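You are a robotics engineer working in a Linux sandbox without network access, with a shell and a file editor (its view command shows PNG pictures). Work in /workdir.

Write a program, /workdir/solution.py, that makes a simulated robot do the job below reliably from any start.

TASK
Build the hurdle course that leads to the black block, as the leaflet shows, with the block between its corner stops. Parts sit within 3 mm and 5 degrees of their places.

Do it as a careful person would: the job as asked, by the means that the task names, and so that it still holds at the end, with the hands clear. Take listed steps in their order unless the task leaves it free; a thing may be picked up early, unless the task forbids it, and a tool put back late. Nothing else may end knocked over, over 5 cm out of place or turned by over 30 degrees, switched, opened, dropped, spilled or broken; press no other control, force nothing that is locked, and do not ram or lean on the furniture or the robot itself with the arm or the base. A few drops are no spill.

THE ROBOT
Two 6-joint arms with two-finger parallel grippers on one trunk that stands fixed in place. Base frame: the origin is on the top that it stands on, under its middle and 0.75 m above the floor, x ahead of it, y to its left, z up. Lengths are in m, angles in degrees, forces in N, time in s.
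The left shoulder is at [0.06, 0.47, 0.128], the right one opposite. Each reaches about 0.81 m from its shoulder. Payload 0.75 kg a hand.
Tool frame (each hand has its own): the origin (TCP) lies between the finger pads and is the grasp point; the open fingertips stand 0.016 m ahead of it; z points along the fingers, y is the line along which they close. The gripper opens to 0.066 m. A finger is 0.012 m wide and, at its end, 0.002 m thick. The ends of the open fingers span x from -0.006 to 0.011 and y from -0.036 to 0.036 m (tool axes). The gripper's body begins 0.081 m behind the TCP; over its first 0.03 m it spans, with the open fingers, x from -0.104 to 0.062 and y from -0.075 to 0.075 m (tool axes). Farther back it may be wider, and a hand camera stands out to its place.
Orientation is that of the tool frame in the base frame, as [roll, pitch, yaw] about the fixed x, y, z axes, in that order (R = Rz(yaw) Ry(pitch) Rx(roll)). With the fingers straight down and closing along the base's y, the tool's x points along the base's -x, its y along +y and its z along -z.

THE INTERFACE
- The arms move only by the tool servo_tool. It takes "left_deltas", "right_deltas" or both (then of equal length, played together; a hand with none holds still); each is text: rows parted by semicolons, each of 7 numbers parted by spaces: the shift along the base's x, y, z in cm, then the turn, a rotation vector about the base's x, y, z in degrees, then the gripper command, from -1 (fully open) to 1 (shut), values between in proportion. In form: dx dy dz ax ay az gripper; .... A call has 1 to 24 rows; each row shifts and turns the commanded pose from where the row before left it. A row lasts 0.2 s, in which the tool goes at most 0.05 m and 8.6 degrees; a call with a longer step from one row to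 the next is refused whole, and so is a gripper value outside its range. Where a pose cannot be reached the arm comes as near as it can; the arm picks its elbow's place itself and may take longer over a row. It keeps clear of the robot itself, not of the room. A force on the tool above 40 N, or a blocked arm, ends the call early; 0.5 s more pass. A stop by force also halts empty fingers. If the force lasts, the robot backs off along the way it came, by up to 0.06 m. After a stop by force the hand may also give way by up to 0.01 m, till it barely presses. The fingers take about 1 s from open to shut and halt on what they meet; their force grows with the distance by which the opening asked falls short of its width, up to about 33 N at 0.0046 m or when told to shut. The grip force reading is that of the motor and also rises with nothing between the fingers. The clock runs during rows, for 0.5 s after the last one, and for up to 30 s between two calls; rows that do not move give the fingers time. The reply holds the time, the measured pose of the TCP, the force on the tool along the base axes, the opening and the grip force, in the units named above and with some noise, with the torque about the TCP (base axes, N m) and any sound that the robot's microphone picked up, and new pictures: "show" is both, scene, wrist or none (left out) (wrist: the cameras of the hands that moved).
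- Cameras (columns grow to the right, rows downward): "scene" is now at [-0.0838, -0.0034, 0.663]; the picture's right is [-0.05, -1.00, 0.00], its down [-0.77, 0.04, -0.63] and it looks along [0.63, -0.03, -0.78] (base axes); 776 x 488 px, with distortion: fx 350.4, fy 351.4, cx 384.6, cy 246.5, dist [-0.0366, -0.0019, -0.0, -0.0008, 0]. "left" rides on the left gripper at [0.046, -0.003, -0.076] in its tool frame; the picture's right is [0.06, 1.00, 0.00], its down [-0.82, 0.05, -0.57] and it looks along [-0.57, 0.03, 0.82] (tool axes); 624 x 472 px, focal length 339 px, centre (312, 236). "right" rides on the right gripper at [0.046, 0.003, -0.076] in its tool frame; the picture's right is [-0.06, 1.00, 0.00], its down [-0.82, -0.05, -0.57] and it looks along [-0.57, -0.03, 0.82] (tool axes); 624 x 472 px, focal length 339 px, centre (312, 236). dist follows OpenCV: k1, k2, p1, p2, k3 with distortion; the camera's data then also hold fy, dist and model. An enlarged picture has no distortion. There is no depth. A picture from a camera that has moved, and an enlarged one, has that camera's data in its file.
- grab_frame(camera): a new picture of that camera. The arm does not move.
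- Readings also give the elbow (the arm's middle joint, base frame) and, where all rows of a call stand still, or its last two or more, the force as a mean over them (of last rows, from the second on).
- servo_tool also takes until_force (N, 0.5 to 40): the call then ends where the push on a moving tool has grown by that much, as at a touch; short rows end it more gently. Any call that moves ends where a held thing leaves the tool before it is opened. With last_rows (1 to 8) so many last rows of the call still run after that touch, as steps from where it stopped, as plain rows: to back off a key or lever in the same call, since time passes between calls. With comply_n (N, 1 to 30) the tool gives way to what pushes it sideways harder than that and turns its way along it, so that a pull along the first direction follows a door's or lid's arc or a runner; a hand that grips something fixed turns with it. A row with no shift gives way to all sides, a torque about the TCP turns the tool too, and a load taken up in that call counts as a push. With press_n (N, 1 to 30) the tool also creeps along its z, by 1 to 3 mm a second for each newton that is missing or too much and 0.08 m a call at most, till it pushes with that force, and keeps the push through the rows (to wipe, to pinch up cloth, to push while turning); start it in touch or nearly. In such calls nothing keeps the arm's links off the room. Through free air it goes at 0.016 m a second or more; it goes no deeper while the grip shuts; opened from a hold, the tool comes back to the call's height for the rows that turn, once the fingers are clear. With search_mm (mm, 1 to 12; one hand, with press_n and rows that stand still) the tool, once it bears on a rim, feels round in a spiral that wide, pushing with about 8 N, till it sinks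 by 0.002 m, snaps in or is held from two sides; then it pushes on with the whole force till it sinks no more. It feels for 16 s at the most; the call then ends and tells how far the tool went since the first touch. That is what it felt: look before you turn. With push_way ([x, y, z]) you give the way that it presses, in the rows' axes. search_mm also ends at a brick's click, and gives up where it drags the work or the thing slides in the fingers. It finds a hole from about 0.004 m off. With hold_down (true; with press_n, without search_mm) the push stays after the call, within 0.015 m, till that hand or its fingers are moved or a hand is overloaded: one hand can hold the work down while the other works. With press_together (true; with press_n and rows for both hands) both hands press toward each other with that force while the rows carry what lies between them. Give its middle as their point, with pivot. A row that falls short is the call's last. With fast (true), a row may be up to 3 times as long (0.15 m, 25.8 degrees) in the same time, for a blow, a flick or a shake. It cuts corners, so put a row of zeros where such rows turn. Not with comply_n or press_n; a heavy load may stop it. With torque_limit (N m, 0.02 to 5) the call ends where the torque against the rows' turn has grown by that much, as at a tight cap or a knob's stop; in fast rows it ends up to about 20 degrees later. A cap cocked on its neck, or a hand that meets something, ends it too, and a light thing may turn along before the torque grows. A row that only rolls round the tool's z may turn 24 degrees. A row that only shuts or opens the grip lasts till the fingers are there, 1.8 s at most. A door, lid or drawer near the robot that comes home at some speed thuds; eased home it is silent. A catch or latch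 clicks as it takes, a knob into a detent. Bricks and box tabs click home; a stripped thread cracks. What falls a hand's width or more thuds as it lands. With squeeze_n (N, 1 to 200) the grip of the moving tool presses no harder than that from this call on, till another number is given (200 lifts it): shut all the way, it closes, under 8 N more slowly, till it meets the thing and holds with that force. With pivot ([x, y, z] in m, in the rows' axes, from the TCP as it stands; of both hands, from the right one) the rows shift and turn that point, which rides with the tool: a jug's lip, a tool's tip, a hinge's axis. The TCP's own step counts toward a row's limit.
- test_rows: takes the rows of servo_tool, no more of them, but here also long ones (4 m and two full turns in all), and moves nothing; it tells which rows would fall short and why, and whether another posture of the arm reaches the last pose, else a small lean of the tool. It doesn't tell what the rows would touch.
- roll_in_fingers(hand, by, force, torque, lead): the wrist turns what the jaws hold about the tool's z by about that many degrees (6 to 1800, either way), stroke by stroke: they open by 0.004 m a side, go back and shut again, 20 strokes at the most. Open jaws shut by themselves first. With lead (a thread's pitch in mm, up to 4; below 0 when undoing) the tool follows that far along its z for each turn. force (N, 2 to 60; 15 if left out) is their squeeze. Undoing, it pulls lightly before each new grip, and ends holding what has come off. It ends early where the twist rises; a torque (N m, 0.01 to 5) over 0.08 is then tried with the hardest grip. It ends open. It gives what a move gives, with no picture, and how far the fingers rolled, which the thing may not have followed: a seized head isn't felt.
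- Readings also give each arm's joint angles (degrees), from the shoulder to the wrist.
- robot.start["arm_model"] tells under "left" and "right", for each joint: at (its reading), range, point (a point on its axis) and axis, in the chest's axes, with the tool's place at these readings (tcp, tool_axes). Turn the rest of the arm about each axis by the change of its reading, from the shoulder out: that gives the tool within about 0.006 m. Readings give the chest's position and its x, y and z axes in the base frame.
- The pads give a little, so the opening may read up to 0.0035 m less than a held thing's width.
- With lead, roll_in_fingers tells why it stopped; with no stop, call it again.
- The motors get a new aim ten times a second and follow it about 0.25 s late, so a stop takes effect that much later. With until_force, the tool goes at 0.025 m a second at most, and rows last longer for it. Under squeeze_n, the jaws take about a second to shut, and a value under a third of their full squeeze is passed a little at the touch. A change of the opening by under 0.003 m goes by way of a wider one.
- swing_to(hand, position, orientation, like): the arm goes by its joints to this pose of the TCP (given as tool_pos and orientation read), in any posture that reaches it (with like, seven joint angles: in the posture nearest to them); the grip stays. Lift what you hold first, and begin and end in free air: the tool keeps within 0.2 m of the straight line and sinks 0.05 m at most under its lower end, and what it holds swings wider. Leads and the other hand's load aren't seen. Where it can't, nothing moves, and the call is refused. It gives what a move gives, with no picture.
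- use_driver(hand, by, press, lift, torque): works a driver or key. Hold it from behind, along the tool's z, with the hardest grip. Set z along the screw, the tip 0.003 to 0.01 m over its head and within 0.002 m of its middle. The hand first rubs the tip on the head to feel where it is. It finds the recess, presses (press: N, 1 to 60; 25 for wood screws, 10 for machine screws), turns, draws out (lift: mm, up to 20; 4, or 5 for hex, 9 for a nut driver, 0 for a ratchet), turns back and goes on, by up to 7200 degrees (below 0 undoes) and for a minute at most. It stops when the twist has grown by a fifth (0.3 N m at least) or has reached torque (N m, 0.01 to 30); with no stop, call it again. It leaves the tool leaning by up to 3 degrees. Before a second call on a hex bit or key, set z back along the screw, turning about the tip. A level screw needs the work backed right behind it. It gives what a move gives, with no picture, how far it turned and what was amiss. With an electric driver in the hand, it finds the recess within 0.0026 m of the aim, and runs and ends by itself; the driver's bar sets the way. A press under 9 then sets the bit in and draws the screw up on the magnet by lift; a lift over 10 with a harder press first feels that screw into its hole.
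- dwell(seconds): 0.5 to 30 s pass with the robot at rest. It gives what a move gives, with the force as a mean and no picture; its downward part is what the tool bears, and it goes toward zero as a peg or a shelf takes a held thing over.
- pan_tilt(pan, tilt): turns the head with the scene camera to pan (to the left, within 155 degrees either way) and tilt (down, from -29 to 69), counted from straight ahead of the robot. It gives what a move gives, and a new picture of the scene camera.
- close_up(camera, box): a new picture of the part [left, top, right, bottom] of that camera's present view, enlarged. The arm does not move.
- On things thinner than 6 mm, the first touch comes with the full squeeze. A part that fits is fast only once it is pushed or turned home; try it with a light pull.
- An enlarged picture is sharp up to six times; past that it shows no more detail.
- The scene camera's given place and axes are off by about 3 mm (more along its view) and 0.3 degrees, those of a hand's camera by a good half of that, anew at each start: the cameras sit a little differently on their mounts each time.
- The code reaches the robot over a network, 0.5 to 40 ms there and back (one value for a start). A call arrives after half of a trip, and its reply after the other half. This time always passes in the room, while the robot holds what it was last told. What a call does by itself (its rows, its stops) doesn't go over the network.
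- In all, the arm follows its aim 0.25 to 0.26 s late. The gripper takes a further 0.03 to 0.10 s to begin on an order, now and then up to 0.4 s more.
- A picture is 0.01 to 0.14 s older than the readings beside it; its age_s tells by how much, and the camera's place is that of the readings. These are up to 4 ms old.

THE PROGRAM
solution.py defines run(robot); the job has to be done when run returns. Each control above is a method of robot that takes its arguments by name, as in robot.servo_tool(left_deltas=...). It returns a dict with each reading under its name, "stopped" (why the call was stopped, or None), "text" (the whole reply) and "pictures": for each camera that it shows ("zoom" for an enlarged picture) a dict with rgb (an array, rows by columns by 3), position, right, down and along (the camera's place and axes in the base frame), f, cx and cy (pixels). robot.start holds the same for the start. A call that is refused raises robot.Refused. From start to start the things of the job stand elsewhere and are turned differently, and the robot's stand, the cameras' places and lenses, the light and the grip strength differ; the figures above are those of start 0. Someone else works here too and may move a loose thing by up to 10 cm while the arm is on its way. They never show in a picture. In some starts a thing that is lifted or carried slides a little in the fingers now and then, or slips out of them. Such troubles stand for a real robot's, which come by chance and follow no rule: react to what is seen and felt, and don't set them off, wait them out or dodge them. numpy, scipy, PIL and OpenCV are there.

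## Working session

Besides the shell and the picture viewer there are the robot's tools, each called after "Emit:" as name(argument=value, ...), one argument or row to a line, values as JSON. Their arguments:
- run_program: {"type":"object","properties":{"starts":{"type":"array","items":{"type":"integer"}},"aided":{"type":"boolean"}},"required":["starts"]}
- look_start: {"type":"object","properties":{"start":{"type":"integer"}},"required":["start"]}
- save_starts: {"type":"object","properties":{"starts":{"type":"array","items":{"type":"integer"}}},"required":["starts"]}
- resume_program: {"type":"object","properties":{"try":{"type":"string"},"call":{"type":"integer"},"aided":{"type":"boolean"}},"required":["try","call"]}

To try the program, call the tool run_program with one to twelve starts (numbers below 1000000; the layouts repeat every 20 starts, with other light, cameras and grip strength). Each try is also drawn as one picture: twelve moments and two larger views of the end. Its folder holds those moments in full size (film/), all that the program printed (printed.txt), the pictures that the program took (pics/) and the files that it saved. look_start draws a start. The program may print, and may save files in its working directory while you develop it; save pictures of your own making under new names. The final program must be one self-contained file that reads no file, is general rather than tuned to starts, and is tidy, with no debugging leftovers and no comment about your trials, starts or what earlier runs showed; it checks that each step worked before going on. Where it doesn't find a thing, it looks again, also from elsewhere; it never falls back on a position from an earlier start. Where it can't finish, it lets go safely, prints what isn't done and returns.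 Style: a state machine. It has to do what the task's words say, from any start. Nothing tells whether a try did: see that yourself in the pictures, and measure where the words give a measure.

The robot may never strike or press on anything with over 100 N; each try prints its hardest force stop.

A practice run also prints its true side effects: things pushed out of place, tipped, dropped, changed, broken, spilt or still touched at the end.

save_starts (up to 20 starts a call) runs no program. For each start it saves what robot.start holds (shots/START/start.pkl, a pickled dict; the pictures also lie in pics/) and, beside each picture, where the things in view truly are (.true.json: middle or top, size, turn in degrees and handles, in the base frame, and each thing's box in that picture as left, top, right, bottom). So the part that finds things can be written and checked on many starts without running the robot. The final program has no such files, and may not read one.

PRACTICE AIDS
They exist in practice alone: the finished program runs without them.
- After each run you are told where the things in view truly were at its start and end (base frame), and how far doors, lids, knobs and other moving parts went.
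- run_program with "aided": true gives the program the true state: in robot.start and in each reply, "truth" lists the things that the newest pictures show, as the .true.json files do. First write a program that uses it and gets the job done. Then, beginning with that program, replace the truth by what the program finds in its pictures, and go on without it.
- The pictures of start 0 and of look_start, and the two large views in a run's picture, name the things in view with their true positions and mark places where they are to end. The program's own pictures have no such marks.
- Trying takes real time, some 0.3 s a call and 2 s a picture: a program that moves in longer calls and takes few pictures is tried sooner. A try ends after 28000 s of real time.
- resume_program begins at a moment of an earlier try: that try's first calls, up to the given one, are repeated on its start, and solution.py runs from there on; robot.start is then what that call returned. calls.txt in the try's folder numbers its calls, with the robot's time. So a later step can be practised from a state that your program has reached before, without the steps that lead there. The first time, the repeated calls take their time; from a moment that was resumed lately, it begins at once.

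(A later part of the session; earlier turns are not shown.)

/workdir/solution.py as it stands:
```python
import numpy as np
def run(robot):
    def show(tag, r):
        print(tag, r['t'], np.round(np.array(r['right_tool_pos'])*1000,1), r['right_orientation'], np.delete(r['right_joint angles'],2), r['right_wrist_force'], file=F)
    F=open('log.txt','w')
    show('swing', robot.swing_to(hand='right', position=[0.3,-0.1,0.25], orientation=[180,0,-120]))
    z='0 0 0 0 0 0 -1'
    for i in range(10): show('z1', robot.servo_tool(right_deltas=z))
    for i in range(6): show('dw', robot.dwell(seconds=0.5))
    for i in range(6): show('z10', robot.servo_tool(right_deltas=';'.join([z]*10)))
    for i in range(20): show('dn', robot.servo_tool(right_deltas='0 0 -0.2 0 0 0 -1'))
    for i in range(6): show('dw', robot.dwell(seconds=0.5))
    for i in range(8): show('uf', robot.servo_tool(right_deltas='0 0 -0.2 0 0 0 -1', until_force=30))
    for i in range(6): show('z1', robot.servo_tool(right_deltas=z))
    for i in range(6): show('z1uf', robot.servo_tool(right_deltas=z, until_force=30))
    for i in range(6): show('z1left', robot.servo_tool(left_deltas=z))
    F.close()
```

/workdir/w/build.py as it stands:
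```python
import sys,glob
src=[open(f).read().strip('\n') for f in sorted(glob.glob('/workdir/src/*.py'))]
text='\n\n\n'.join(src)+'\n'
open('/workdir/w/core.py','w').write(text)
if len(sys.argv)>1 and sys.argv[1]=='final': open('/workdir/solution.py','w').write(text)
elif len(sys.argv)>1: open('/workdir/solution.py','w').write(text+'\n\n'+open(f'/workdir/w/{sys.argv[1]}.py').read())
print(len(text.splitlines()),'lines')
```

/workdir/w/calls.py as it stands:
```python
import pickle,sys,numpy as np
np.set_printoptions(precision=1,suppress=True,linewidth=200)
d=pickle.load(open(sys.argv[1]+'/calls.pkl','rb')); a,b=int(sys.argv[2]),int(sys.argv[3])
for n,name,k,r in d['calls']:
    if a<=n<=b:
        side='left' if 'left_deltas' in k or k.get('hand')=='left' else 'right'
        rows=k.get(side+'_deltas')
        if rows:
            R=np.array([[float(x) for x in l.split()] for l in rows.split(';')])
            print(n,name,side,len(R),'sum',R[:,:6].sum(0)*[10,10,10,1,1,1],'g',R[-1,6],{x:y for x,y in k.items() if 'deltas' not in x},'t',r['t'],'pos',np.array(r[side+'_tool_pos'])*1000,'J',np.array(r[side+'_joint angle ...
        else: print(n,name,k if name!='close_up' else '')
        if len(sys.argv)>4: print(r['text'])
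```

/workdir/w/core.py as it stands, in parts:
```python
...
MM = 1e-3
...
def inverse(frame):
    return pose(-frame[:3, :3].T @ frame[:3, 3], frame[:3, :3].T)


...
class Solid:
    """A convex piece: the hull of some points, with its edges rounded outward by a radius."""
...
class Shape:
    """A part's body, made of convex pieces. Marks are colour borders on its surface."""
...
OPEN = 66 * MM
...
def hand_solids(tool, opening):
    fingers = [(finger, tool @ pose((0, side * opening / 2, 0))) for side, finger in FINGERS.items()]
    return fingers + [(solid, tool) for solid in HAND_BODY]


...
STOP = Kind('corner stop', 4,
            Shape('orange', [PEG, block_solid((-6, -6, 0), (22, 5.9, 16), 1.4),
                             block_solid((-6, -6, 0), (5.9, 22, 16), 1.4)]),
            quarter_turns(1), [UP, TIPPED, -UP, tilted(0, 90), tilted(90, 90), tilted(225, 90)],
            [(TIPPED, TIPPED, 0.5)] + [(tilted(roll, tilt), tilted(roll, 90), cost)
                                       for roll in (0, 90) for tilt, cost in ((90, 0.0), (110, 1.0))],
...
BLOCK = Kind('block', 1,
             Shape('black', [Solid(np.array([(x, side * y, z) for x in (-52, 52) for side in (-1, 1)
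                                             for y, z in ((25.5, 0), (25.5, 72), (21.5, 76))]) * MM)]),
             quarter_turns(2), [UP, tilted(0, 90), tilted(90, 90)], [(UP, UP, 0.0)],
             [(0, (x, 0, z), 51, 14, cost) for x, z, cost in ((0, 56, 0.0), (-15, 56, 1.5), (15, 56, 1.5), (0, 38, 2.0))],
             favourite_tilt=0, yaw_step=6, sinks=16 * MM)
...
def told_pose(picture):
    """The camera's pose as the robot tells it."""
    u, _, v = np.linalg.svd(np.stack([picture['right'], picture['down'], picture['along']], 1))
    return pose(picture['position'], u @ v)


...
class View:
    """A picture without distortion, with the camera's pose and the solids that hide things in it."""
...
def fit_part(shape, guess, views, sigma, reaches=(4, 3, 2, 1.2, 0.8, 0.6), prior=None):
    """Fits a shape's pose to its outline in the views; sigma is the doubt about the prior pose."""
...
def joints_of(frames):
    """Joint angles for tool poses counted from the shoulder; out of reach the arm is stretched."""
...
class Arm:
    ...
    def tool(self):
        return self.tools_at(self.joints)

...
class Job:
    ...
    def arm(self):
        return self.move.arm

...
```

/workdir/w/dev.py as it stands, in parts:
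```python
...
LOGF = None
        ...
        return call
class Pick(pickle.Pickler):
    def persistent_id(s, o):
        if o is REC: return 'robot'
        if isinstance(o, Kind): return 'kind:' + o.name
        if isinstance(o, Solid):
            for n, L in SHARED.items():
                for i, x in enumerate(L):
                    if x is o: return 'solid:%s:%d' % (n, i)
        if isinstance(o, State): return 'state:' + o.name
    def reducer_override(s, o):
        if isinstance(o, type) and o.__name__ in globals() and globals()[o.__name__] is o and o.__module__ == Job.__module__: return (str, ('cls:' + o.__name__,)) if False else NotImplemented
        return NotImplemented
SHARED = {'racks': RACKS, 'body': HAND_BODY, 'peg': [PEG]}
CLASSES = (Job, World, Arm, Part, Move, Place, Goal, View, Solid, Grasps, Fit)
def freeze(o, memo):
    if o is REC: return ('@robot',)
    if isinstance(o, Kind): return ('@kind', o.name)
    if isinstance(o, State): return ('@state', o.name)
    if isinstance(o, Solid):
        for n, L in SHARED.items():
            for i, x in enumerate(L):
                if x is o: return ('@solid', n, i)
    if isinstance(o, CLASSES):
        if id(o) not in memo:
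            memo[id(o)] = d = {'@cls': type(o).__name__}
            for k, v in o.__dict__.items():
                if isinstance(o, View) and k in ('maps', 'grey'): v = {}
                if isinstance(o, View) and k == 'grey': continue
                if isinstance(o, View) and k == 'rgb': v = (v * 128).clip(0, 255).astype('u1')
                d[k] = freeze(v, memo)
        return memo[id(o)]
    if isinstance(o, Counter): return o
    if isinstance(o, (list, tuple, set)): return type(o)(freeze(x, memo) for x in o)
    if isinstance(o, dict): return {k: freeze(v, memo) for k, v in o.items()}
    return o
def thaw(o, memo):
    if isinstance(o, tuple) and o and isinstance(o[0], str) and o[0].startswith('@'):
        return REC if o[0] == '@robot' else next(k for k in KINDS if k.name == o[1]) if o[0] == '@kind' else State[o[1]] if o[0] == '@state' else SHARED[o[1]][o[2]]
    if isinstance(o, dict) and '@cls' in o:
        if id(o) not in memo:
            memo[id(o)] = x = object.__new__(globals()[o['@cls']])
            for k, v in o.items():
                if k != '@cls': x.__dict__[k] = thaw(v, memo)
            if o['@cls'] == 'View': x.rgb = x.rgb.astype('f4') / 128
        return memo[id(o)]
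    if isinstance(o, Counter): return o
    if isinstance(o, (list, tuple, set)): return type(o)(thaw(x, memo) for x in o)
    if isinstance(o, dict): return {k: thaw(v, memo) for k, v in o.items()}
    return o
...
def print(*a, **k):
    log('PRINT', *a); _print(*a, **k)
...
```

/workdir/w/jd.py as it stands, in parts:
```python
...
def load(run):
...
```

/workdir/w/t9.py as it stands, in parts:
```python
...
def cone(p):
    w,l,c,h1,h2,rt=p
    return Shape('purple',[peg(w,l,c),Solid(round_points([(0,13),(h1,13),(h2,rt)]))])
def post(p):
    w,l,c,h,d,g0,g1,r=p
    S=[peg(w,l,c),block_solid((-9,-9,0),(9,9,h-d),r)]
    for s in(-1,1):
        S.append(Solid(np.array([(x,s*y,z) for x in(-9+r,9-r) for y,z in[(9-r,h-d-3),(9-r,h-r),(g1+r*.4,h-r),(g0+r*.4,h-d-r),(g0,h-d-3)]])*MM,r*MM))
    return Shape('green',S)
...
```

Emit:
run_program(
  starts=[4],
)

```text
start 4: the program ran to its end; ended at 70 s after 75 calls; force stops 0; side effects: none; picture: runs/010_start4/film.png
truly, at the start (base frame, m): corner stop middle [0.418, -0.243, 0.023], turned -90.0 degrees; corner stop middle [0.418, -0.306, 0.023], turned -90.0 degrees; corner stop middle [0.418, -0.37, 0.023], turned -90.0 degrees; corner stop middle [0.418, -0.433, 0.023], turned -90.0 degrees; block middle [0.441, -0.062, 0.038], turned -76.0 degrees; hurdle post middle [0.413, 0.449, 0.067], turned -90.0 degrees; hurdle post middle [0.343, 0.449, 0.067], turned -90.0 degrees; striped bar middle [0.284, -0.453, 0.014], turned -164.0 degrees; hurdle post middle [0.413, 0.364, 0.053], turned -90.0 degrees; hurdle post middle [0.343, 0.364, 0.053], turned -90.0 degrees; striped bar middle [0.387, -0.172, 0.006], turned -78.0 degrees; hurdle post middle [0.412, 0.069, 0.03], turned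 53.0 degrees; hurdle post middle [0.287, 0.395, 0.038], turned -158.0 degrees; striped bar middle [0.275, -0.255, 0.014], turned -178.0 degrees; start cone middle [0.353, -0.464, 0.031], turned 133.0 degrees; course plate middle [0.28, 0.0, 0.009], turned -90.0 degrees
truly, at the end (base frame, m): corner stop middle [0.418, -0.243, 0.023], turned -90.0 degrees; corner stop middle [0.418, -0.306, 0.023], turned -90.0 degrees; corner stop middle [0.418, -0.37, 0.023], turned -90.0 degrees; corner stop middle [0.418, -0.433, 0.023], turned -90.0 degrees; block middle [0.441, -0.062, 0.038], turned -76.0 degrees; hurdle post middle [0.413, 0.449, 0.067], turned -90.0 degrees; hurdle post middle [0.343, 0.449, 0.067], turned -90.0 degrees; striped bar middle [0.284, -0.453, 0.014], turned -164.0 degrees; hurdle post middle [0.413, 0.364, 0.053], turned -90.0 degrees; hurdle post middle [0.343, 0.364, 0.053], turned -90.0 degrees; striped bar middle [0.387, -0.172, 0.006], turned -78.0 degrees; hurdle post middle [0.412, 0.069, 0.03], turned 53.0 degrees; hurdle post middle [0.287, 0.395, 0.038], turned -158.0 degrees; striped bar middle [0.275, -0.255, 0.014], turned -178.0 degrees; start cone middle [0.353, -0.464, 0.031], turned 133.0 degrees; course plate middle [0.28, 0.0, 0.009], turned -90.0 degrees
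```

```bash
cd /workdir; cat runs/010_start4/log.txt
```

```text
swing 1.5 [303.9 -96.1 231.8] [179.9, -2.6, -120.6] [ 56.9  20.   62.1   0.  100.6  -2.6] [9.5, 13.8, 5.6]
z1 2.2 [302.9 -96.6 231.2] [179.9, -2.7, -120.2] [ 57.   19.8  62.5   0.  100.5  -2.9] [9.4, 14.1, 5.6]
z1 3.0 [302.8 -96.7 231.2] [179.9, -2.7, -120.2] [ 57.   19.7  62.5   0.  100.5  -2.9] [9.8, 13.3, 5.4]
z1 3.7 [302.7 -96.7 231.3] [179.9, -2.7, -120.2] [ 57.   19.7  62.5   0.  100.5  -2.9] [8.3, 13.4, 4.4]
z1 4.4 [302.6 -96.7 231.3] [179.9, -2.7, -120.2] [ 57.   19.7  62.6   0.  100.5  -2.9] [8.7, 11.9, 5.3]
z1 5.2 [302.5 -96.8 231.4] [179.9, -2.7, -120.2] [ 57.   19.7  62.6   0.  100.5  -2.9] [7.3, 11.2, 3.9]
z1 5.9 [302.5 -96.8 231.5] [179.9, -2.7, -120.2] [ 57.   19.6  62.6   0.  100.5  -2.9] [7.5, 10.7, 4.6]
z1 6.6 [302.4 -96.8 231.6] [179.9, -2.7, -120.2] [ 57.   19.6  62.6   0.  100.5  -2.9] [8.1, 10.5, 4.9]
z1 7.4 [302.3 -97.2 231.8] [179.9, -2.6, -120.2] [ 57.   19.6  62.6   0.  100.5  -2.9] [7.4, 9.8, 3.6]
z1 8.1 [302.3 -97.2 231.9] [179.9, -2.6, -120.1] [ 57.   19.6  62.6   0.  100.4  -2.9] [6.4, 9.4, 3.6]
z1 8.8 [302.2 -97.2 232. ] [179.9, -2.6, -120.1] [ 57.   19.6  62.7   0.  100.4  -2.9] [6.7, 10.0, 2.8]
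dw 9.9 [302.2 -97.2 232.1] [179.9, -2.6, -120.1] [ 5.700e+01  1.950e+01  6.270e+01 -1.000e-01  1.004e+02 -2.900e+00] [6.9, 10.2, 3.3]
dw 10.9 [302.1 -97.3 232.3] [179.9, -2.6, -120.1] [ 5.700e+01  1.950e+01  6.270e+01 -1.000e-01  1.004e+02 -2.900e+00] [5.5, 9.5, 2.6]
dw 11.9 [301.9 -97.1 232.2] [179.9, -2.5, -120.1] [ 5.700e+01  1.950e+01  6.270e+01 -1.000e-01  1.004e+02 -2.900e+00] [5.6, 7.7, 3.1]
dw 13.0 [301.9 -97.1 232.4] [179.9, -2.5, -120.1] [ 5.700e+01  1.940e+01  6.270e+01 -1.000e-01  1.004e+02 -2.900e+00] [5.6, 8.3, 2.2]
dw 14.0 [301.8 -97.2 232.6] [179.9, -2.5, -120.1] [ 5.710e+01  1.940e+01  6.270e+01 -1.000e-01  1.004e+02 -2.900e+00] [5.9, 7.8, 1.0]
dw 15.0 [301.8 -97.2 232.7] [179.9, -2.5, -120.1] [ 5.710e+01  1.940e+01  6.270e+01 -1.000e-01  1.004e+02 -2.900e+00] [5.1, 7.8, 2.8]
z10 17.6 [301.7 -97.1 233.2] [179.9, -2.4, -120.1] [ 5.710e+01  1.930e+01  6.280e+01 -1.000e-01  1.004e+02 -2.900e+00] [4.8, 6.8, 1.6]
z10 20.1 [301.6 -97.2 233.6] [180.0, -2.3, -120.1] [ 5.710e+01  1.930e+01  6.280e+01 -1.000e-01  1.004e+02 -2.900e+00] [3.9, 5.7, 1.5]
z10 22.6 [301.5 -97.5 233.9] [180.0, -2.3, -120.1] [ 5.710e+01  1.920e+01  6.280e+01 -1.000e-01  1.003e+02 -2.900e+00] [3.5, 4.7, 1.7]
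z10 25.2 [301.4 -97.5 234.3] [180.0, -2.2, -120.1] [ 5.710e+01  1.910e+01  6.280e+01 -1.000e-01  1.003e+02 -2.900e+00] [3.2, 5.9, 1.1]
z10 27.7 [301.2 -97.8 234.8] [180.0, -2.2, -120.1] [ 5.710e+01  1.910e+01  6.280e+01 -1.000e-01  1.003e+02 -2.900e+00] [3.0, 5.2, 1.5]
z10 30.2 [301.2 -97.8 235.1] [180.0, -2.1, -120.0] [ 5.710e+01  1.900e+01  6.280e+01 -1.000e-01  1.003e+02 -2.900e+00] [4.5, 6.4, 2.3]
dn 31.0 [301.4 -97.5 234.1] [180.0, -2.1, -120.0] [ 5.710e+01  1.900e+01  6.300e+01 -1.000e-01  1.001e+02 -2.900e+00] [7.6, 10.4, 5.9]
dn 31.7 [301.4 -97.1 232. ] [180.0, -2.1, -120.0] [57.1 19.  63.5 -0.1 99.7 -2.9] [6.7, 11.5, 6.0]
dn 32.4 [301.5 -97.2 230.7] [180.0, -2.1, -120.0] [57.1 19.  63.8 -0.1 99.4 -2.9] [7.1, 12.6, 6.0]
dn 33.2 [301.3 -97.7 226.7] [180.0, -2.4, -120.0] [57.1 19.  64.6 -0.1 98.9 -3. ] [8.1, 11.8, 6.0]
dn 33.9 [301.3 -97.5 224.8] [-180.0, -2.3, -120.0] [57.1 19.  64.9 -0.1 98.5 -3. ] [7.1, 12.4, 5.4]
dn 34.6 [301.4 -97.2 222.7] [-180.0, -2.3, -120.0] [57.1 18.9 65.4 -0.1 98.  -3. ] [7.2, 12.6, 5.8]
dn 35.4 [301.6 -97.3 220.7] [-180.0, -2.3, -120.0] [57.1 18.9 65.8 -0.1 97.7 -3. ] [8.2, 12.4, 6.7]
dn 36.1 [301.5 -97.3 218.8] [-180.0, -2.3, -120.0] [57.1 18.9 66.2 -0.1 97.3 -3. ] [7.6, 13.1, 5.9]
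dn 36.8 [301.6 -97.3 216.5] [-180.0, -2.4, -120.0] [57.1 18.9 66.6 -0.1 96.9 -3. ] [8.5, 12.8, 4.8]
dn 37.6 [301.6 -97.3 214.2] [-180.0, -2.4, -120.0] [57.1 18.8 67.1 -0.1 96.5 -3. ] [8.3, 13.1, 4.6]
dn 38.3 [301.4 -97.5 211.2] [-180.0, -2.5, -120.0] [57.1 18.8 67.7 -0.1 95.9 -3. ] [8.3, 13.5, 4.8]
dn 39.0 [301.4 -97.5 209.1] [-180.0, -2.5, -120.0] [57.1 18.8 68.2 -0.1 95.5 -3. ] [9.2, 13.1, 4.7]
dn 39.8 [301.4 -97.7 206.9] [-180.0, -2.5, -120.0] [57.1 18.8 68.6 -0.1 95.2 -3. ] [8.5, 12.9, 5.0]
dn 40.5 [301.4 -97.7 203.9] [180.0, -2.6, -120.0] [57.1 18.8 69.3 -0.1 94.6 -3. ] [9.6, 13.8, 3.7]
dn 41.2 [301.2 -98.1 201.6] [180.0, -2.6, -120.0] [57.1 18.7 69.7 -0.1 94.2 -3. ] [9.0, 13.9, 4.7]
dn 42.0 [301.2 -97.9 199.7] [180.0, -2.6, -120.0] [57.1 18.7 70.1 -0.1 93.8 -3. ] [8.4, 13.7, 3.8]
dn 42.7 [301.1 -98.3 198.3] [180.0, -2.6, -120.0] [57.1 18.6 70.5 -0.1 93.6 -3. ] [8.4, 13.8, 4.3]
dn 43.4 [301.2 -98.1 197.9] [180.0, -2.6, -120.0] [57.1 18.6 70.7 -0.1 93.3 -3. ] [6.1, 10.0, 3.6]
dn 44.1 [301.2 -98.  195.7] [180.0, -2.4, -120.0] [57.1 18.6 71.1 -0.1 92.8 -3. ] [7.4, 12.7, 4.8]
dn 44.9 [301.1 -98.3 192. ] [180.0, -2.5, -120.0] [57.1 18.6 71.8 -0.1 92.2 -3. ] [9.4, 12.7, 4.1]
dw 45.9 [301.1 -98.4 192.1] [180.0, -2.5, -120.0] [57.1 18.5 71.9 -0.1 92.2 -3. ] [6.2, 9.9, 2.7]
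dw 47.0 [301.  -98.5 192.2] [180.0, -2.5, -120.0] [57.1 18.5 71.9 -0.1 92.2 -3. ] [6.5, 10.0, 1.3]
dw 48.0 [300.9 -98.5 192.3] [180.0, -2.5, -120.0] [57.1 18.5 71.9 -0.1 92.2 -3. ] [5.7, 9.0, 2.1]
dw 49.0 [300.9 -98.5 192.4] [180.0, -2.5, -120.0] [57.1 18.4 71.9 -0.1 92.2 -3. ] [5.6, 8.2, 1.5]
dw 50.0 [300.9 -98.6 192.6] [180.0, -2.4, -120.0] [57.1 18.4 71.9 -0.1 92.1 -3. ] [4.9, 8.3, 1.8]
dw 51.1 [300.8 -98.6 192.7] [180.0, -2.4, -120.0] [57.1 18.4 72.  -0.1 92.1 -3. ] [5.0, 6.7, 0.9]
uf 51.8 [300.5 -98.7 191.6] [180.0, -2.4, -120.0] [57.1 18.4 72.2 -0.1 91.9 -3. ] [7.6, 11.6, 4.0]
uf 52.5 [300.7 -98.5 191.3] [180.0, -2.3, -120.0] [57.1 18.3 72.3 -0.1 91.7 -3. ] [7.1, 11.3, 4.2]
uf 53.3 [300.5 -98.9 187.9] [-180.0, -2.4, -120.0] [57.1 18.3 73.  -0.1 91.2 -3. ] [7.4, 11.1, 4.0]
uf 54.0 [300.9 -98.  187.9] [-180.0, -2.1, -119.9] [57.1 18.3 73.  -0.1 90.9 -3. ] [6.7, 10.1, 4.2]
uf 54.8 [300.8 -98.5 184.7] [180.0, -2.2, -119.9] [57.1 18.3 73.6 -0.1 90.4 -3. ] [7.1, 11.2, 4.0]
uf 55.5 [300.3 -99.  182.2] [180.0, -2.3, -119.9] [57.1 18.3 74.1 -0.1 90.  -3. ] [7.3, 10.7, 4.1]
uf 56.2 [300.7 -98.4 181.4] [-180.0, -2.1, -119.9] [57.1 18.2 74.3 -0.1 89.6 -3. ] [6.8, 10.6, 4.5]
uf 57.0 [300.6 -98.6 178.8] [-180.0, -2.1, -119.9] [57.1 18.2 74.8 -0.1 89.2 -3. ] [7.2, 9.7, 4.1]
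z1 57.7 [300.5 -98.7 178.8] [-180.0, -2.1, -119.9] [57.1 18.2 74.8 -0.1 89.1 -3. ] [7.1, 10.0, 4.3]
z1 58.4 [300.5 -98.8 178.7] [-180.0, -2.1, -119.9] [57.1 18.2 74.9 -0.1 89.1 -3. ] [5.7, 9.3, 2.5]
z1 59.1 [300.5 -98.8 178.7] [-180.0, -2.1, -119.9] [57.1 18.2 74.9 -0.1 89.1 -3. ] [6.1, 9.6, 2.6]
z1 59.9 [300.5 -98.9 178.7] [-180.0, -2.1, -119.9] [57.1 18.2 74.9 -0.1 89.1 -3. ] [6.1, 8.5, 2.4]
z1 60.6 [300.5 -99.  178.7] [180.0, -2.1, -120.0] [57.1 18.1 74.9 -0.1 89.1 -3. ] [5.2, 8.0, 2.3]
z1 61.4 [300.4 -99.  178.7] [180.0, -2.1, -120.0] [57.1 18.1 75.  -0.1 89.1 -3. ] [4.3, 7.7, 1.1]
z1uf 62.1 [300.4 -99.1 178.8] [180.0, -2.1, -120.0] [57.1 18.1 75.  -0.1 89.1 -3. ] [5.0, 8.5, 1.9]
z1uf 62.8 [300.4 -99.1 178.8] [180.0, -2.1, -120.0] [57.1 18.1 75.  -0.1 89.1 -3. ] [4.7, 6.8, 2.5]
z1uf 63.5 [300.4 -99.4 178.7] [180.0, -2.1, -120.0] [57.1 18.1 75.  -0.1 89.1 -3. ] [4.7, 7.0, 2.0]
z1uf 64.3 [300.4 -99.4 178.8] [180.0, -2.1, -120.0] [57.1 18.1 75.  -0.1 89.1 -3. ] [4.0, 6.1, 1.4]
z1uf 65.0 [300.4 -99.4 178.8] [180.0, -2.1, -120.0] [57.1 18.1 75.  -0.1 89.1 -3. ] [3.2, 6.1, 1.5]
z1uf 65.8 [300.4 -99.5 178.8] [180.0, -2.1, -120.0] [57.1 18.  75.  -0.1 89.  -3. ] [3.6, 5.5, 0.2]
z1left 66.5 [300.4 -99.5 178.9] [180.0, -2.1, -120.0] [57.1 18.  75.1 -0.1 89.  -3. ] [3.7, 5.4, 1.1]
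z1left 67.2 [300.4 -99.5 178.9] [180.0, -2.1, -120.0] [57.1 18.  75.1 -0.1 89.  -3. ] [4.1, 5.7, 0.9]
z1left 68.0 [300.4 -99.5 179. ] [180.0, -2.1, -120.0] [57.1 18.  75.1 -0.1 89.  -3. ] [2.7, 5.4, 0.2]
z1left 68.7 [300.4 -99.6 179. ] [180.0, -2.1, -120.0] [57.1 18.  75.1 -0.1 89.  -3. ] [3.0, 5.8, 1.4]
z1left 69.4 [300.4 -99.6 179.1] [180.0, -2.0, -120.0] [57.1 18.  75.1 -0.1 89.  -3. ] [3.0, 5.5, 0.6]
z1left 70.2 [300.3 -99.6 179.1] [180.0, -2.0, -120.0] [57.1 18.  75.1 -0.1 89.  -3. ] [4.0, 5.5, 1.3]
```

```bash
cd /workdir; python w/build.py dev; ls shots | tr '\n' ' '; cat > w/lay.py <<'E'
import json,glob,sys
for s in range(20):
    T=json.load(open(glob.glob(f'shots/{s}/pics/*scene*.true.json')[0]))
    T=T if isinstance(T,list) else T.get('things',T)
    out=[]
    for t in T:
        if 'centre' not in t: continue
        c=t['centre']; n=t['name'].split()[-1]
        if n=='stop' and (abs(c[2]-.023)>.001 or t['tilt']>3): out.append('STOP(%d,%d,%d t%d y%d)'%(c[0]*1e3,c[1]*1e3,c[2]*1e3,t['tilt'],t['yaw']))
        if n=='post' and (t['tilt']>3 or c[2]<.035): out.append('post(%d,%d,%d t%d)'%(c[0]*1e3,c[1]*1e3,c[2]*1e3,t['tilt']))
        if n=='cone': out.append('cone(%d,%d,%d t%d)'%(c[0]*1e3,c[1]*1e3,c[2]*1e3,t['tilt']))
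        if n=='block': out.append('blk(%d,%d t%d)'%(c[0]*1e3,c[1]*1e3,t['tilt']))
        if n=='bar' and c[2]<.012: out.append('bar(%d,%d y%d)'%(c[0]*1e3,c[1]*1e3,t['yaw']))
    print(s,sum('centre' in t for t in T),' '.join(out))
E
python w/lay.py; cat w/ts.py w/tp.py w/fake.py
```

```text
1930 lines
0 1 10 11 12 13 14 15 16 17 18 19 2 3 4 5 6 7 8 9 0 16 STOP(501,-397,7 t40 y-27) blk(484,-62 t0) bar(281,-488 y117) post(490,40,30 t0) bar(548,-360 y-2) cone(533,-184,23 t0)
1 16 STOP(431,-142,7 t40 y-21) blk(445,-7 t0) post(445,-97,30 t0) bar(447,-517 y-60) cone(261,-471,23 t0)
2 16 blk(494,46 t0) bar(266,-132 y-91) post(426,529,30 t0) bar(533,-421 y174) cone(570,-305,23 t0)
3 16 STOP(414,-106,7 t40 y130) blk(442,-2 t0) bar(520,-252 y67) cone(277,-220,31 t0)
4 16 blk(441,-62 t0) bar(387,-172 y-78) post(412,69,30 t0) cone(353,-464,31 t0)
5 16 blk(446,120 t0) bar(491,-261 y-2) post(305,594,30 t0) cone(593,-266,23 t0)
6 16 STOP(420,-504,18 t32 y-15) STOP(494,-598,7 t40 y78) blk(436,-123 t0) cone(342,-570,23 t0)
7 16 STOP(459,-436,7 t40 y-89) blk(438,-44 t0) bar(301,-476 y130) post(451,145,30 t0) post(262,527,30 t0) bar(476,-299 y-2) cone(329,-336,31 t0)
8 16 STOP(413,-175,7 t40 y-79) blk(394,-7 t0) bar(442,-409 y169) cone(371,-599,23 t0)
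9 16 STOP(456,-407,22 t3 y-165) STOP(460,-447,18 t32 y41) blk(485,40 t0) bar(414,-176 y-80) post(526,-53,30 t0) cone(551,-424,13 t114)
10 16 STOP(410,-117,7 t40 y85) STOP(376,-492,14 t180 y101) blk(431,69 t0) post(460,458,30 t0) bar(297,-512 y-94) cone(482,-496,23 t0)
11 16 STOP(488,-484,7 t40 y28) blk(493,78 t0) post(506,215,30 t0) bar(530,-306 y-174) cone(244,-287,31 t0)
12 16 blk(427,134 t0) bar(488,-103 y-167) cone(396,-84,23 t0)
13 16 STOP(464,-506,7 t40 y107) blk(498,-92 t0) bar(362,-491 y-100) cone(522,-506,23 t0)
14 16 STOP(393,-401,18 t32 y80) blk(441,-38 t0) bar(516,-285 y137) post(431,39,30 t0) cone(480,-381,23 t0)
15 16 blk(497,-33 t0) bar(352,-135 y99) post(495,174,30 t0) bar(326,-466 y151) cone(366,-349,31 t0)
16 16 blk(441,62 t0) bar(297,-180 y87) bar(437,-145 y149) bar(316,-488 y84) cone(349,-419,31 t0)
17 16 STOP(538,-448,7 t40 y162) blk(484,-41 t0) bar(299,-130 y-87) bar(569,-261 y-102) cone(307,-459,23 t0)
18 16 STOP(468,-431,8 t38 y1) blk(490,14 t0) bar(521,-413 y2) post(514,97,30 t0) post(495,185,30 t0) cone(512,-126,13 t114)
19 16 STOP(460,-512,15 t40 y81) blk(487,-169 t0) bar(542,-436 y-177) cone(346,-526,31 t0)
from fake import *
ims=[]
for n in map(int,sys.argv[1:]):
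    R=Fake(n); W=World(R); t=time.time(); ok=W.find_plate(0,52); t1=time.time(); W.find_fixtures(); t2=time.time()
    G=course_goals(W.plate); W.survey(G); t3=time.time(); k=len(W.parts); W.survey(G)
    print(n,ok,W.plate[:2,3],'%.1f'%(np.arctan2(W.plate[1,0],W.plate[0,0])/DEG),'times %.1f %.1f %.1f %.1f'%(t1-t,t2-t1,t3-t2,time.time()-t3),'pics',R.n,'parts',k,len(W.parts),'fix',len(W.fixtures))
    T=truth(n); pl=[x for x in T if x['name']=='course plate']; off=np.r_[W.plate[:2,3]-pl[0]['centre'][:2],0] if pl else np.r_[W.plate[:2,3]-(np.round((W.plate[:2,3]-[.03,0])/.05)*.05+[.03,0]),0]
    o=[]
    for p in W.parts:
        x=min(T,key=lambda x:np.linalg.norm(p.centre-off-x['centre'])); e=(p.centre-off-x['centre'])/MM
        tilt=angle_between(p.frame[:3,2],UP)/DEG
        if np.linalg.norm(e)>2.5 or (p.kind is not BAR and abs(tilt-x['tilt'])>4): o.append('   %s %s e=%s tilt %.0f/%d'%(p.kind.name,p.centre.round(3),e.round(1),tilt,x['tilt']))
    print('\n'.join(o))
    v=W.overview(); im=overlay(v,W.floors+W.fixtures,(255,255,0)); overlay(v,[e for p in W.parts for e in p.solids],im=im)
    ims.append(im[130:830,180:1600])
    for p in W.parts: p.view=None
    pickle.dump((W.plate,W.camera,[(KINDS.index(p.kind),p.frame) for p in W.parts],W.floors,W.fixtures),open(f'world{n}.pkl','wb'))
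cv2.imwrite('a.png',np.vstack(ims[:2]))
for k in range(0,len(ims),2): cv2.imwrite(f'o{k//2}.png',np.vstack(ims[k:k+2]))
from fake import *
def load_world(n):
    R=Fake(n); W=World(R); W.plate,W.camera,P,W.floors,W.fixtures=pickle.load(open(f'world{n}.pkl','rb')); W.parts=[Part(KINDS[k],f) for k,f in P]
    W.floors=[(next((r for r in RACKS if r.points.shape==s.points.shape and np.allclose(r.points,s.points)),s),f) for s,f in W.floors]
    return R,W
def desc(T,arm): 
    return 'lean %.0f side %.0f q %s'%(angle_between(T[:3,2],-UP)/DEG,np.arcsin(T[2,1])/DEG,(arm.solve(T)/DEG).round().astype(int))
if __name__=='__main__':
  for n in map(int,sys.argv[1:]):
    R,W=load_world(n); arms=[Arm(R,s) for s in('left','right')]; G=course_goals(W.plate); print('==',n)
    for it in range(40):
        todo=[g for g in G if not W.part_in(g)]
        if not todo: break
        goals=[g for g in todo if g.step==todo[0].step]; kind=goals[0].kind; t=time.time()
        parts=[p for p in W.parts if p.kind is kind and not any(W.part_in(g) is p for g in G)]
        ends=[Place(g.frame,0,g) for g in goals]; rel={p:Relief(W.solids(p)) for p in parts}
        mv=[m for p in parts for m in [cheapest_move(p,arms,ends,rel[p],lambda a,t:0)] if m]
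        if not mv or min(m.cost for m in mv)>7:
            for p in parts:
                m=cheapest_move(p,arms,ends+waystations(W,rel[p],p,arms,ends),rel[p],lambda a,t:0)
                if m: mv.append(m)
        if not mv: print('  NO PLAN',kind.name,[p.centre for p in parts]); G=[g for g in G if g not in goals]; continue
        m=min(mv,key=lambda m:m.cost); g=kind.grasps; one=Grasps(*(a[m.grasp:m.grasp+1] for a in(g.frames,g.widths,g.backs,g.costs)))
        c=place_costs(m.arm,kind,one,m.places,rel[m.part])[:,0]; pl=m.places[c.argmin()]; fr=pl.frame@np.array(kind.symmetries); cc,oo=rate(m.arm,one,fr,rel[m.part]); T=fr[cc.argmin()]@one.frames[0]
        if m.cost>3.5 or not pl.goal: print('  %-12s %s cost %.1f %.1fs w%.0f pick %s -> %s %s'%(kind.name,m.arm.side[0],m.cost,time.time()-t,one.widths[0]/MM,desc(m.tool,m.arm),'GOAL' if pl.goal else 'spot%s up%s'%(pl.frame[:3,3].round(2),pl.frame[2,:3].round(1)),desc(T,m.arm)))
        m.part.frame=pl.frame if pl.goal else pl.settled
import pickle,json,time,sys,glob
from core import *
np.set_printoptions(precision=4,suppress=True,linewidth=170)
class Fake:
    class Refused(Exception): pass
    def __init__(s,n):
        d=pickle.load(open(glob.glob(f'/workdir/runs/*_start{n}/mosaic.pkl')[-1],'rb')); s.start=d['start']; s.L=d['log']; s.n=0
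        s.p=s.L[0]['pictures']['scene']; s.tiles=sorted([r['pictures']['zoom'] for r in s.L[1:]],key=lambda p:p['f'])
    def pan_tilt(s,**k): return s.L[0]
    def grab_frame(s,**k): return s.L[0]
    def close_up(s,camera,box):
        s.n+=1
        p=s.p; K=np.array([[p['f'],0,p['cx']],[0,p['fy'],p['cy']],[0,0,1]]); c=cv2.undistortPoints(np.array(box,float).reshape(2,1,2),K,np.array(p['dist'],float))[:,0]
        f=776/(c[1,0]-c[0,0]); cx=-c[0,0]*f; cy=244-c[:,1].mean()*f
        K0=K.copy(); K0[:2,2]-=.5
        g=cv2.initUndistortRectifyMap(K0,np.array(p['dist'],float),None,np.array([[f,0,cx-.5],[0,f,cy-.5],[0,0,1]]),(776,488),cv2.CV_32FC1)
        im=cv2.remap(p['rgb'],*g,cv2.INTER_LINEAR)
        for t in s.tiles:
            r=f/t['f']; src=t['rgb'] if r>0.8 else cv2.GaussianBlur(t['rgb'],(0,0),0.35/r)
            cv2.warpAffine(src,np.array([[r,0,cx-.5-(t['cx']-.5)*r],[0,r,cy-.5-(t['cy']-.5)*r]]),(776,488),im,cv2.INTER_LINEAR,cv2.BORDER_TRANSPARENT)
        return {'pictures':{'zoom':dict(p,rgb=im,f=f,cx=cx,cy=cy)}}
def truth(n):
    T={}
    for c in('scene','left','right'):
        t=json.load(open(f'/workdir/shots/{n%20}/pics/000_{c}.true.json')); t=t if isinstance(t,list) else t['things']
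        for x in t:
            if 'centre' in x: T[(x['name'],)+tuple(x['centre'])]=x
    return list(T.values())
def overlay(view,solids,col=(0,255,0),im=None):
    if im is None: im=(view.rgb[:,:,::-1]*200).clip(0,255).astype('u1').copy()
    for s,f in solids:
        P=apply(f,s.points)
        if (apply(inverse(view.frame),P)[:,2]>0.01).all():
            cv2.polylines(im,[cv2.convexHull((view.project(P).clip(-9e4,9e4)*16).astype('i4'))],True,col,1,cv2.LINE_AA,4)
    return im
```

```bash
cd /workdir; ls runs/009_start4/dbg | tr '\n' ' '; python - <<'E'
import cv2,numpy as np
a=[cv2.imread('runs/009_start4/dbg/'+n) for n in('0308_pre.jpg','0327_held.jpg')]
w=max(x.shape[1] for x in a)
cv2.imwrite('w/a.png',np.vstack([np.pad(x,((0,0),(0,w-x.shape[1]),(0,0))) for x in a]))
E
ls runs/009_start4/pics | wc -l; du -sh runs/009_start4
```

```text
0079_pre.jpg 0092_held.jpg 0095_held.jpg 0104_held.jpg 0126_pre.jpg 0140_held.jpg 0143_held.jpg 0150_held.jpg 0161_held.jpg 0166_held.jpg 0177_held.jpg 0186_held.jpg 0208_pre.jpg 0223_held.jpg 0226_held.jpg 0235_held.jpg 0256_pre.jpg 0273_held.jpg 0277_held.jpg 0286_held.jpg 0308_pre.jpg 0323_held.jpg 0327_held.jpg 0336_held.jpg 0357_pre.jpg 0369_held.jpg 0373_held.jpg 0382_held.jpg 0393_held.jpg 0402_held.jpg 0423_pre.jpg 0435_held.jpg 0438_held.jpg 0447_held.jpg 0469_pre.jpg 0481_held.jpg 0484_held.jpg 0493_held.jpg 0504_held.jpg 0513_held.jpg 0524_held.jpg 0532_held.jpg 0554_pre.jpg 0564_held.jpg 0567_held.jpg 0576_held.jpg 0597_pre.jpg 0610_held.jpg 0613_held.jpg 0622_held.jpg 0644_pre.jpg 0658_held.jpg 0661_held.jpg 0670_held.jpg 0691_pre.jpg 0703_held.jpg 0707_held.jpg 0716_held.jpg 0727_held.jpg 0736_held.jpg 0758_pre.jpg 0761_pre.jpg 0763_pre.jpg 0781_held.jpg 0785_held.jpg 0794_held.jpg 0816_pre.jpg 0818_pre.jpg 0832_held.jpg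 0836_held.jpg 0845_held.jpg 0867_pre.jpg 0880_held.jpg 0883_held.jpg 0892_held.jpg 630
720M	runs/009_start4
```

View /workdir/w/a.png

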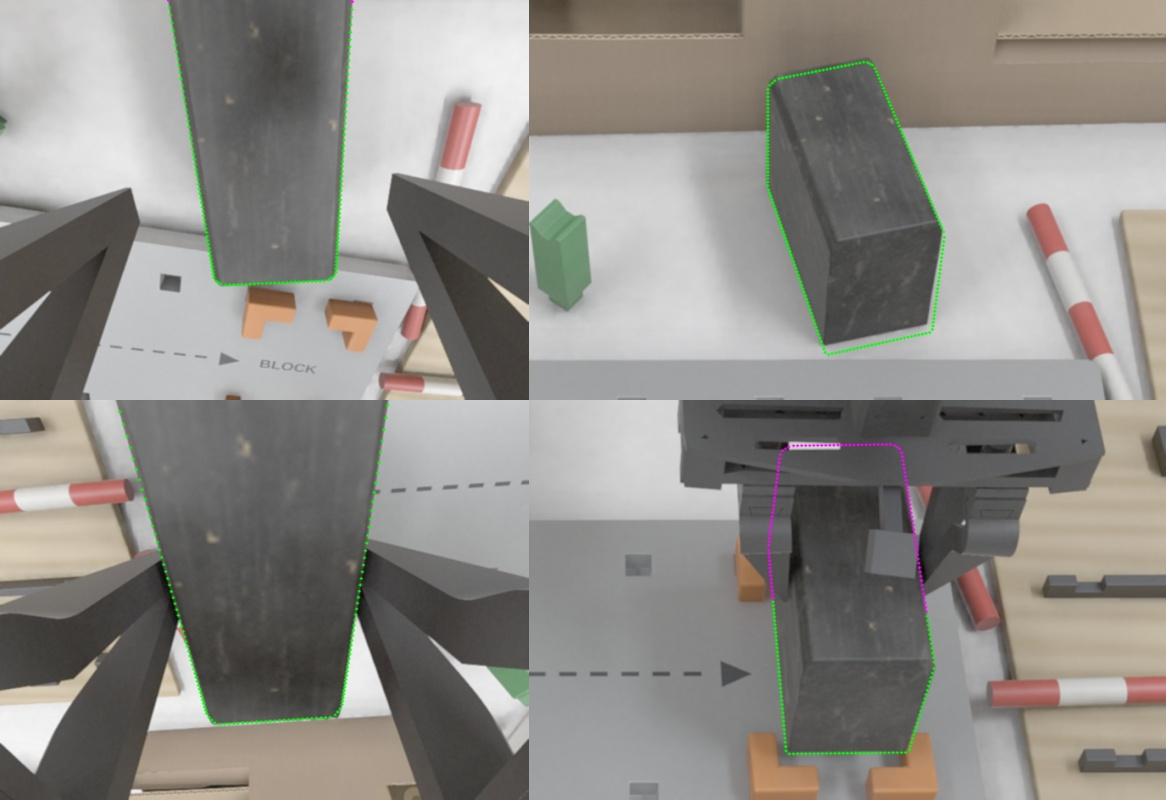

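```bash
cd /workdir; python w/calls.py runs/009_start4 320 322 | cut -c1-250; python w/calls.py runs/009_start1 293 297 | cut -c1-250;  python - <<'E'
import json,glob
for s in (4,1,0,7):
    T=json.load(open(glob.glob(f'/workdir/shots/{s}/pics/*scene*.true.json')[0]))
    T=T if isinstance(T,list) else T.get('things',T)
    for t in T:
        if t['name']=='block' or (s==4 and t['name'] in('course plate',)): print(t)
E
du -sh runs/009_start4/*; ls runs/009_start4/pics | head -8; ls runs/009_start4/pics | grep -n "^030[5-9]\|^30[5-9]"; df -h /workdir | tail -1
```

```text
320 servo_tool right 2 sum [0. 0. 0. 0. 0. 0.] g 1.0 {} t 412.5 pos [438.  -65.   60.6] J [  46.9   46.9    0.    48.7    0.2   85.6 -145.8] F [-3.3, -4.0, 0.4] w 0.0504 None
321 servo_tool right 10 sum [-0.9 -0.9 32.7 -0.1 -0.1  0.7] g 1.0 {} t 415.0 pos [437.3 -64.3  86.7] J [  47.    46.9    0.    43.7    0.2   91.  -146.2] F [-2.7, -3.5, -8.9] w 0.0504 None
322 close_up 
293 servo_tool right 2 sum [-1.5  0.6 -0.5 -0.   0.4  0.4] g -1.0 {} t 411.2 pos [444.5 -13.9  51.5] J [  54.9   49.5    0.    47.3  -15.9   75.  -116.5] F [-6.3, -10.5, -1.3] w 0.0658 None
294 servo_tool right 3 sum [ 2.2 -2.4 -0.  -0.1  0.1 -0.4] g -1.0 {} t 412.3 pos [444.5 -14.7  53.5] J [  54.9   49.6    0.    46.8  -15.8   75.7 -116.9] F [-4.8, -6.8, 0.5] w 0.0658 None
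295 servo_tool right 2 sum [0. 0. 0. 0. 0. 0.] g 1.0 {} t 413.9 pos [444.4 -14.6  53.3] J [  54.8   49.6    0.    46.7  -15.5   75.7 -117. ] F [-5.1, -5.0, 1.9] w 0.0504 None
296 servo_tool right 11 sum [ 0.2  0.4 52.1  2.  -1.1  0.3] g 1.0 {} t 416.6 pos [444.  -14.9  74.2] J [  54.7   49.6    0.    42.7  -14.9   80.2 -118.4] F [-2.3, -2.8, -9.3] w 0.0504 None
297 close_up 
{'name': 'block', 'centre': [0.441, -0.062, 0.038], 'size': [0.051, 0.104, 0.076], 'yaw': -76.0, 'tilt': 0, 'foot_top_z': [0.0, 0.076], 'box': [402, 145, 439, 206]}
{'name': 'course plate', 'centre': [0.28, 0.0, 0.009], 'size': [0.34, 0.17, 0.018], 'yaw': -90.0, 'tilt': 0, 'foot_top_z': [0.0, 0.018], 'box': [300, 207, 477, 286]}
{'name': 'block', 'centre': [0.445, -0.007, 0.038], 'size': [0.051, 0.104, 0.076], 'yaw': -93.0, 'tilt': 0, 'foot_top_z': [0.0, 0.076], 'box': [351, 137, 379, 203]}
{'name': 'block', 'centre': [0.484, -0.062, 0.038], 'size': [0.051, 0.104, 0.076], 'yaw': -154.0, 'tilt': 0, 'foot_top_z': [0.0, 0.076], 'box': [374, 201, 422, 249]}
{'name': 'block', 'centre': [0.438, -0.044, 0.038], 'size': [0.051, 0.104, 0.076], 'yaw': 116.0, 'tilt': 0, 'foot_top_z': [0.0, 0.076], 'box': [385, 175, 432, 240]}
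3.5M	runs/009_start4/calls.pkl
20K	runs/009_start4/calls.txt
5.8M	runs/009_start4/dbg
2.8M	runs/009_start4/film
1.3M	runs/009_start4/film.png
32K	runs/009_start4/log.txt
115M	runs/009_start4/pics
0	runs/009_start4/printed.txt
104K	runs/009_start4/solution.py
592M	runs/009_start4/st
000_left.json
000_left.png
000_right.json
000_right.png
000_scene.json
000_scene.png
004_scene.json
004_scene.png
219:305_zoom.json
220:305_zoom.png
221:306_zoom.json
222:306_zoom.png
223:309_zoom.json
224:309_zoom.png
/dev/vda        252G  4.1G   78G   6% /
```

```bash
cd /workdir; cat runs/009_start4/pics/306_zoom.json; ls runs/009_start4/pics | awk -F_ '$1>=303 && $1<=330' | grep png | tr '\n' ' '; sed -n 303,310p runs/009_start4/calls.txt; ls -la runs/009_start4/st | head -20
```

```text
{"position": [-0.085, -0.0001, 0.6613], "right": [-0.0008, -1.0, 0.0], "down": [-0.7893, 0.0006, -0.614], "along": [0.614, -0.0005, -0.7893], "f": 2120.1, "cx": -600.5, "cy": 297.2, "age_s": 0.044}305_zoom.png 306_zoom.png 309_zoom.png 310_zoom.png 311_right.png 319_zoom.png 320_zoom.png 321_right.png 303 386.9 s close_up
304 386.9 s close_up
305 387.0 s close_up
306 392.8 s servo_tool
307 397.6 s servo_tool
308 397.6 s close_up
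309 399.1 s servo_tool
310 400.6 s servo_tool
total 605644
drwxr-xr-x 2 agent agent     4096 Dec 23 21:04 .
drwxr-xr-x 6 agent agent     4096 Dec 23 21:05 ..
-rw-r--r-- 1 agent agent 21242831 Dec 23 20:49 0077_CHOOSE.pkl
-rw-r--r-- 1 agent agent 21243684 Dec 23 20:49 0090_CARRY.pkl
-rw-r--r-- 1 agent agent 21243925 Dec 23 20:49 0093_SEAT.pkl
-rw-r--r-- 1 agent agent 21244375 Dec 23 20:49 0123_CHOOSE.pkl
-rw-r--r-- 1 agent agent 20109885 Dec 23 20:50 0138_CARRY.pkl
-rw-r--r-- 1 agent agent 20110039 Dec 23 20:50 0141_SEAT.pkl
-rw-r--r-- 1 agent agent 20110489 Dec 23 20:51 0205_CHOOSE.pkl
-rw-r--r-- 1 agent agent 18975864 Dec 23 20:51 0221_CARRY.pkl
-rw-r--r-- 1 agent agent 18976018 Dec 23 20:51 0224_SEAT.pkl
-rw-r--r-- 1 agent agent 18976468 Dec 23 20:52 0254_CHOOSE.pkl
-rw-r--r-- 1 agent agent 17841888 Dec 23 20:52 0271_CARRY.pkl
-rw-r--r-- 1 agent agent 17842042 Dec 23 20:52 0275_SEAT.pkl
-rw-r--r-- 1 agent agent 17842492 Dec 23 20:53 0305_CHOOSE.pkl
-rw-r--r-- 1 agent agent 16708013 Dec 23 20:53 0321_CARRY.pkl
-rw-r--r-- 1 agent agent 16708167 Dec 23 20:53 0325_SEAT.pkl
-rw-r--r-- 1 agent agent 16708617 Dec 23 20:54 0355_CHOOSE.pkl
-rw-r--r-- 1 agent agent 15574621 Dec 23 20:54 0367_CARRY.pkl
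```

```bash
cd /workdir; python - <<'E'
import re
s=open('w/dev.py').read()
s=s.replace("if isinstance(o, View) and k == 'rgb': v = (v * 128).clip(0, 255).astype('u1')","if isinstance(o, View) and k == 'rgb': v = o.__dict__.setdefault('_jpg', None) if '_jpg' in o.__dict__ else cv2.imencode('.jpg', (v * 128).clip(0, 255).astype('u1'), [cv2.IMWRITE_JPEG_QUALITY, 97, cv2.IMWRITE_JPEG_SAMPLING_FACTOR, cv2.IMWRITE_JPEG_SAMPLING_FACTOR_444])[1]")
s=s.replace("if o['@cls'] == 'View': x.rgb = x.rgb.astype('f4') / 128","if o['@cls'] == 'View': x.rgb = (x.rgb if x.rgb.ndim == 3 else cv2.imdecode(x.rgb, 1)).astype('f4') / 128")
s=s.replace("o.__dict__.setdefault('_jpg', None) if '_jpg' in o.__dict__ else ","")
a=s.index('class Pick('); b=s.index('SHARED =')
s=s[:a]+s[b:]
open('w/dev.py','w').write(s)
E
python w/build.py dev; cat > w/off.py <<'E'
import sys,os,glob,json,pickle,types
sys.path.insert(0,'/workdir/w')
_s=open('/workdir/w/core.py').read()+open('/workdir/w/dev.py').read()
exec(compile(_s,'/workdir/solution.py','exec'))
class _R:
    class Refused(Exception): pass
    n=0; truth=[]; calls=[]
REC=_R(); LOGF=sys.stdout; T0=time.time(); print=_print
def load(path):
    global JOB
    d=pickle.load(open(path,'rb')); REC.start=d['start']; JOB=thaw(d['job'],{}); return JOB
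def pic(path):
    p=json.load(open(path[:-4]+'.json')); p['rgb']=cv2.imread(path)[:,:,::-1].copy(); return p
def hand_view(arm,path):
    p=pic(path); arm.reading=joints_of(inverse(arm.shoulder)@told_pose(p)@inverse(arm.told_mount))
    return View(p,arm.tool@arm.mount,arm.white,hand_solids(arm.tool,OPEN)[:2])
E
cat > w/blk.py <<'E'
from off import *
from scipy.optimize import least_squares
data=[]
for run,st,p in (('009_start4','0305_CHOOSE','309'),('009_start1','0277_CHOOSE',None)):
    J=load(f'runs/{run}/st/{st}.pkl'); part=[q for q in J.world.parts if q.kind is BLOCK][0]; arm=J.arms[1]
    if p is None:
        p=[f for f in sorted(glob.glob(f'runs/{run}/pics/2[78]*_zoom.json')) if json.load(open(f))['position'][0]>0.2][-1]; print(p); p=p.split('/')[-1][:3]
    v=hand_view(arm,f'runs/{run}/pics/{p}_zoom.png'); data.append((part,v))
def shape(hx,hy,zc,yt,zt=76,hyb=None):
    return Shape('black',[Solid(np.array([(x,s*y,z) for x in(-hx,hx) for s in(-1,1) for y,z in((hyb or hy,0),(hy,zc),(yt,zt))])*MM)])
for args in [(52,25.5,72,21.5),(52,25.5,70,21.5),(52,25.5,68,21.5),(52,25,72,21),(52,24.8,72,21,76,25.5),(52,24.5,73,21.5,76,25.7)]:
    S=shape(*args); o=[]
    for part,v in data:
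        f=fit_part(S,part.frame,[v,part.view],np.r_[.005,.005,.2,.01,.01,.005]); o.append('z %.1f m %s'%(f.frame[2,3]/MM,np.array(f.matches).round(2)))
    print(args,o)
im=np.hstack([cv2.resize((np.sqrt(x.rgb[:,:,::-1].clip(0))*330).clip(0,255).astype('u1'),(776,488)) for x in (data[0][0].view,data[1][0].view)])
im2=np.hstack([cv2.resize((np.sqrt(x.rgb[:,:,::-1].clip(0))*300).clip(0,255).astype('u1'),(776,587)) for x in (data[0][1],data[1][1])])
cv2.imwrite('w/a.png',np.vstack([im,im2]))
E
python w/blk.py
```

```text
1930 lines
runs/009_start1/pics/287_zoom.json
(52, 25.5, 72, 21.5) ['z -11.3 m [0.   0.99]', 'z -10.3 m [0.   0.98]']
(52, 25.5, 70, 21.5) ['z -8.3 m [0. 1.]', 'z -8.2 m [0.   0.98]']
(52, 25.5, 68, 21.5) ['z -3.1 m [0.   0.93]', 'z -8.4 m [0.   0.98]']
(52, 25, 72, 21) ['z -6.5 m [0. 1.]', 'z -6.3 m [0.   0.95]']
(52, 24.8, 72, 21, 76, 25.5) ['z -7.5 m [0. 1.]', 'z -7.9 m [0.   0.95]']
(52, 24.5, 73, 21.5, 76, 25.7) ['z -9.1 m [0.   0.98]', 'z -10.3 m [0.   0.95]']
```

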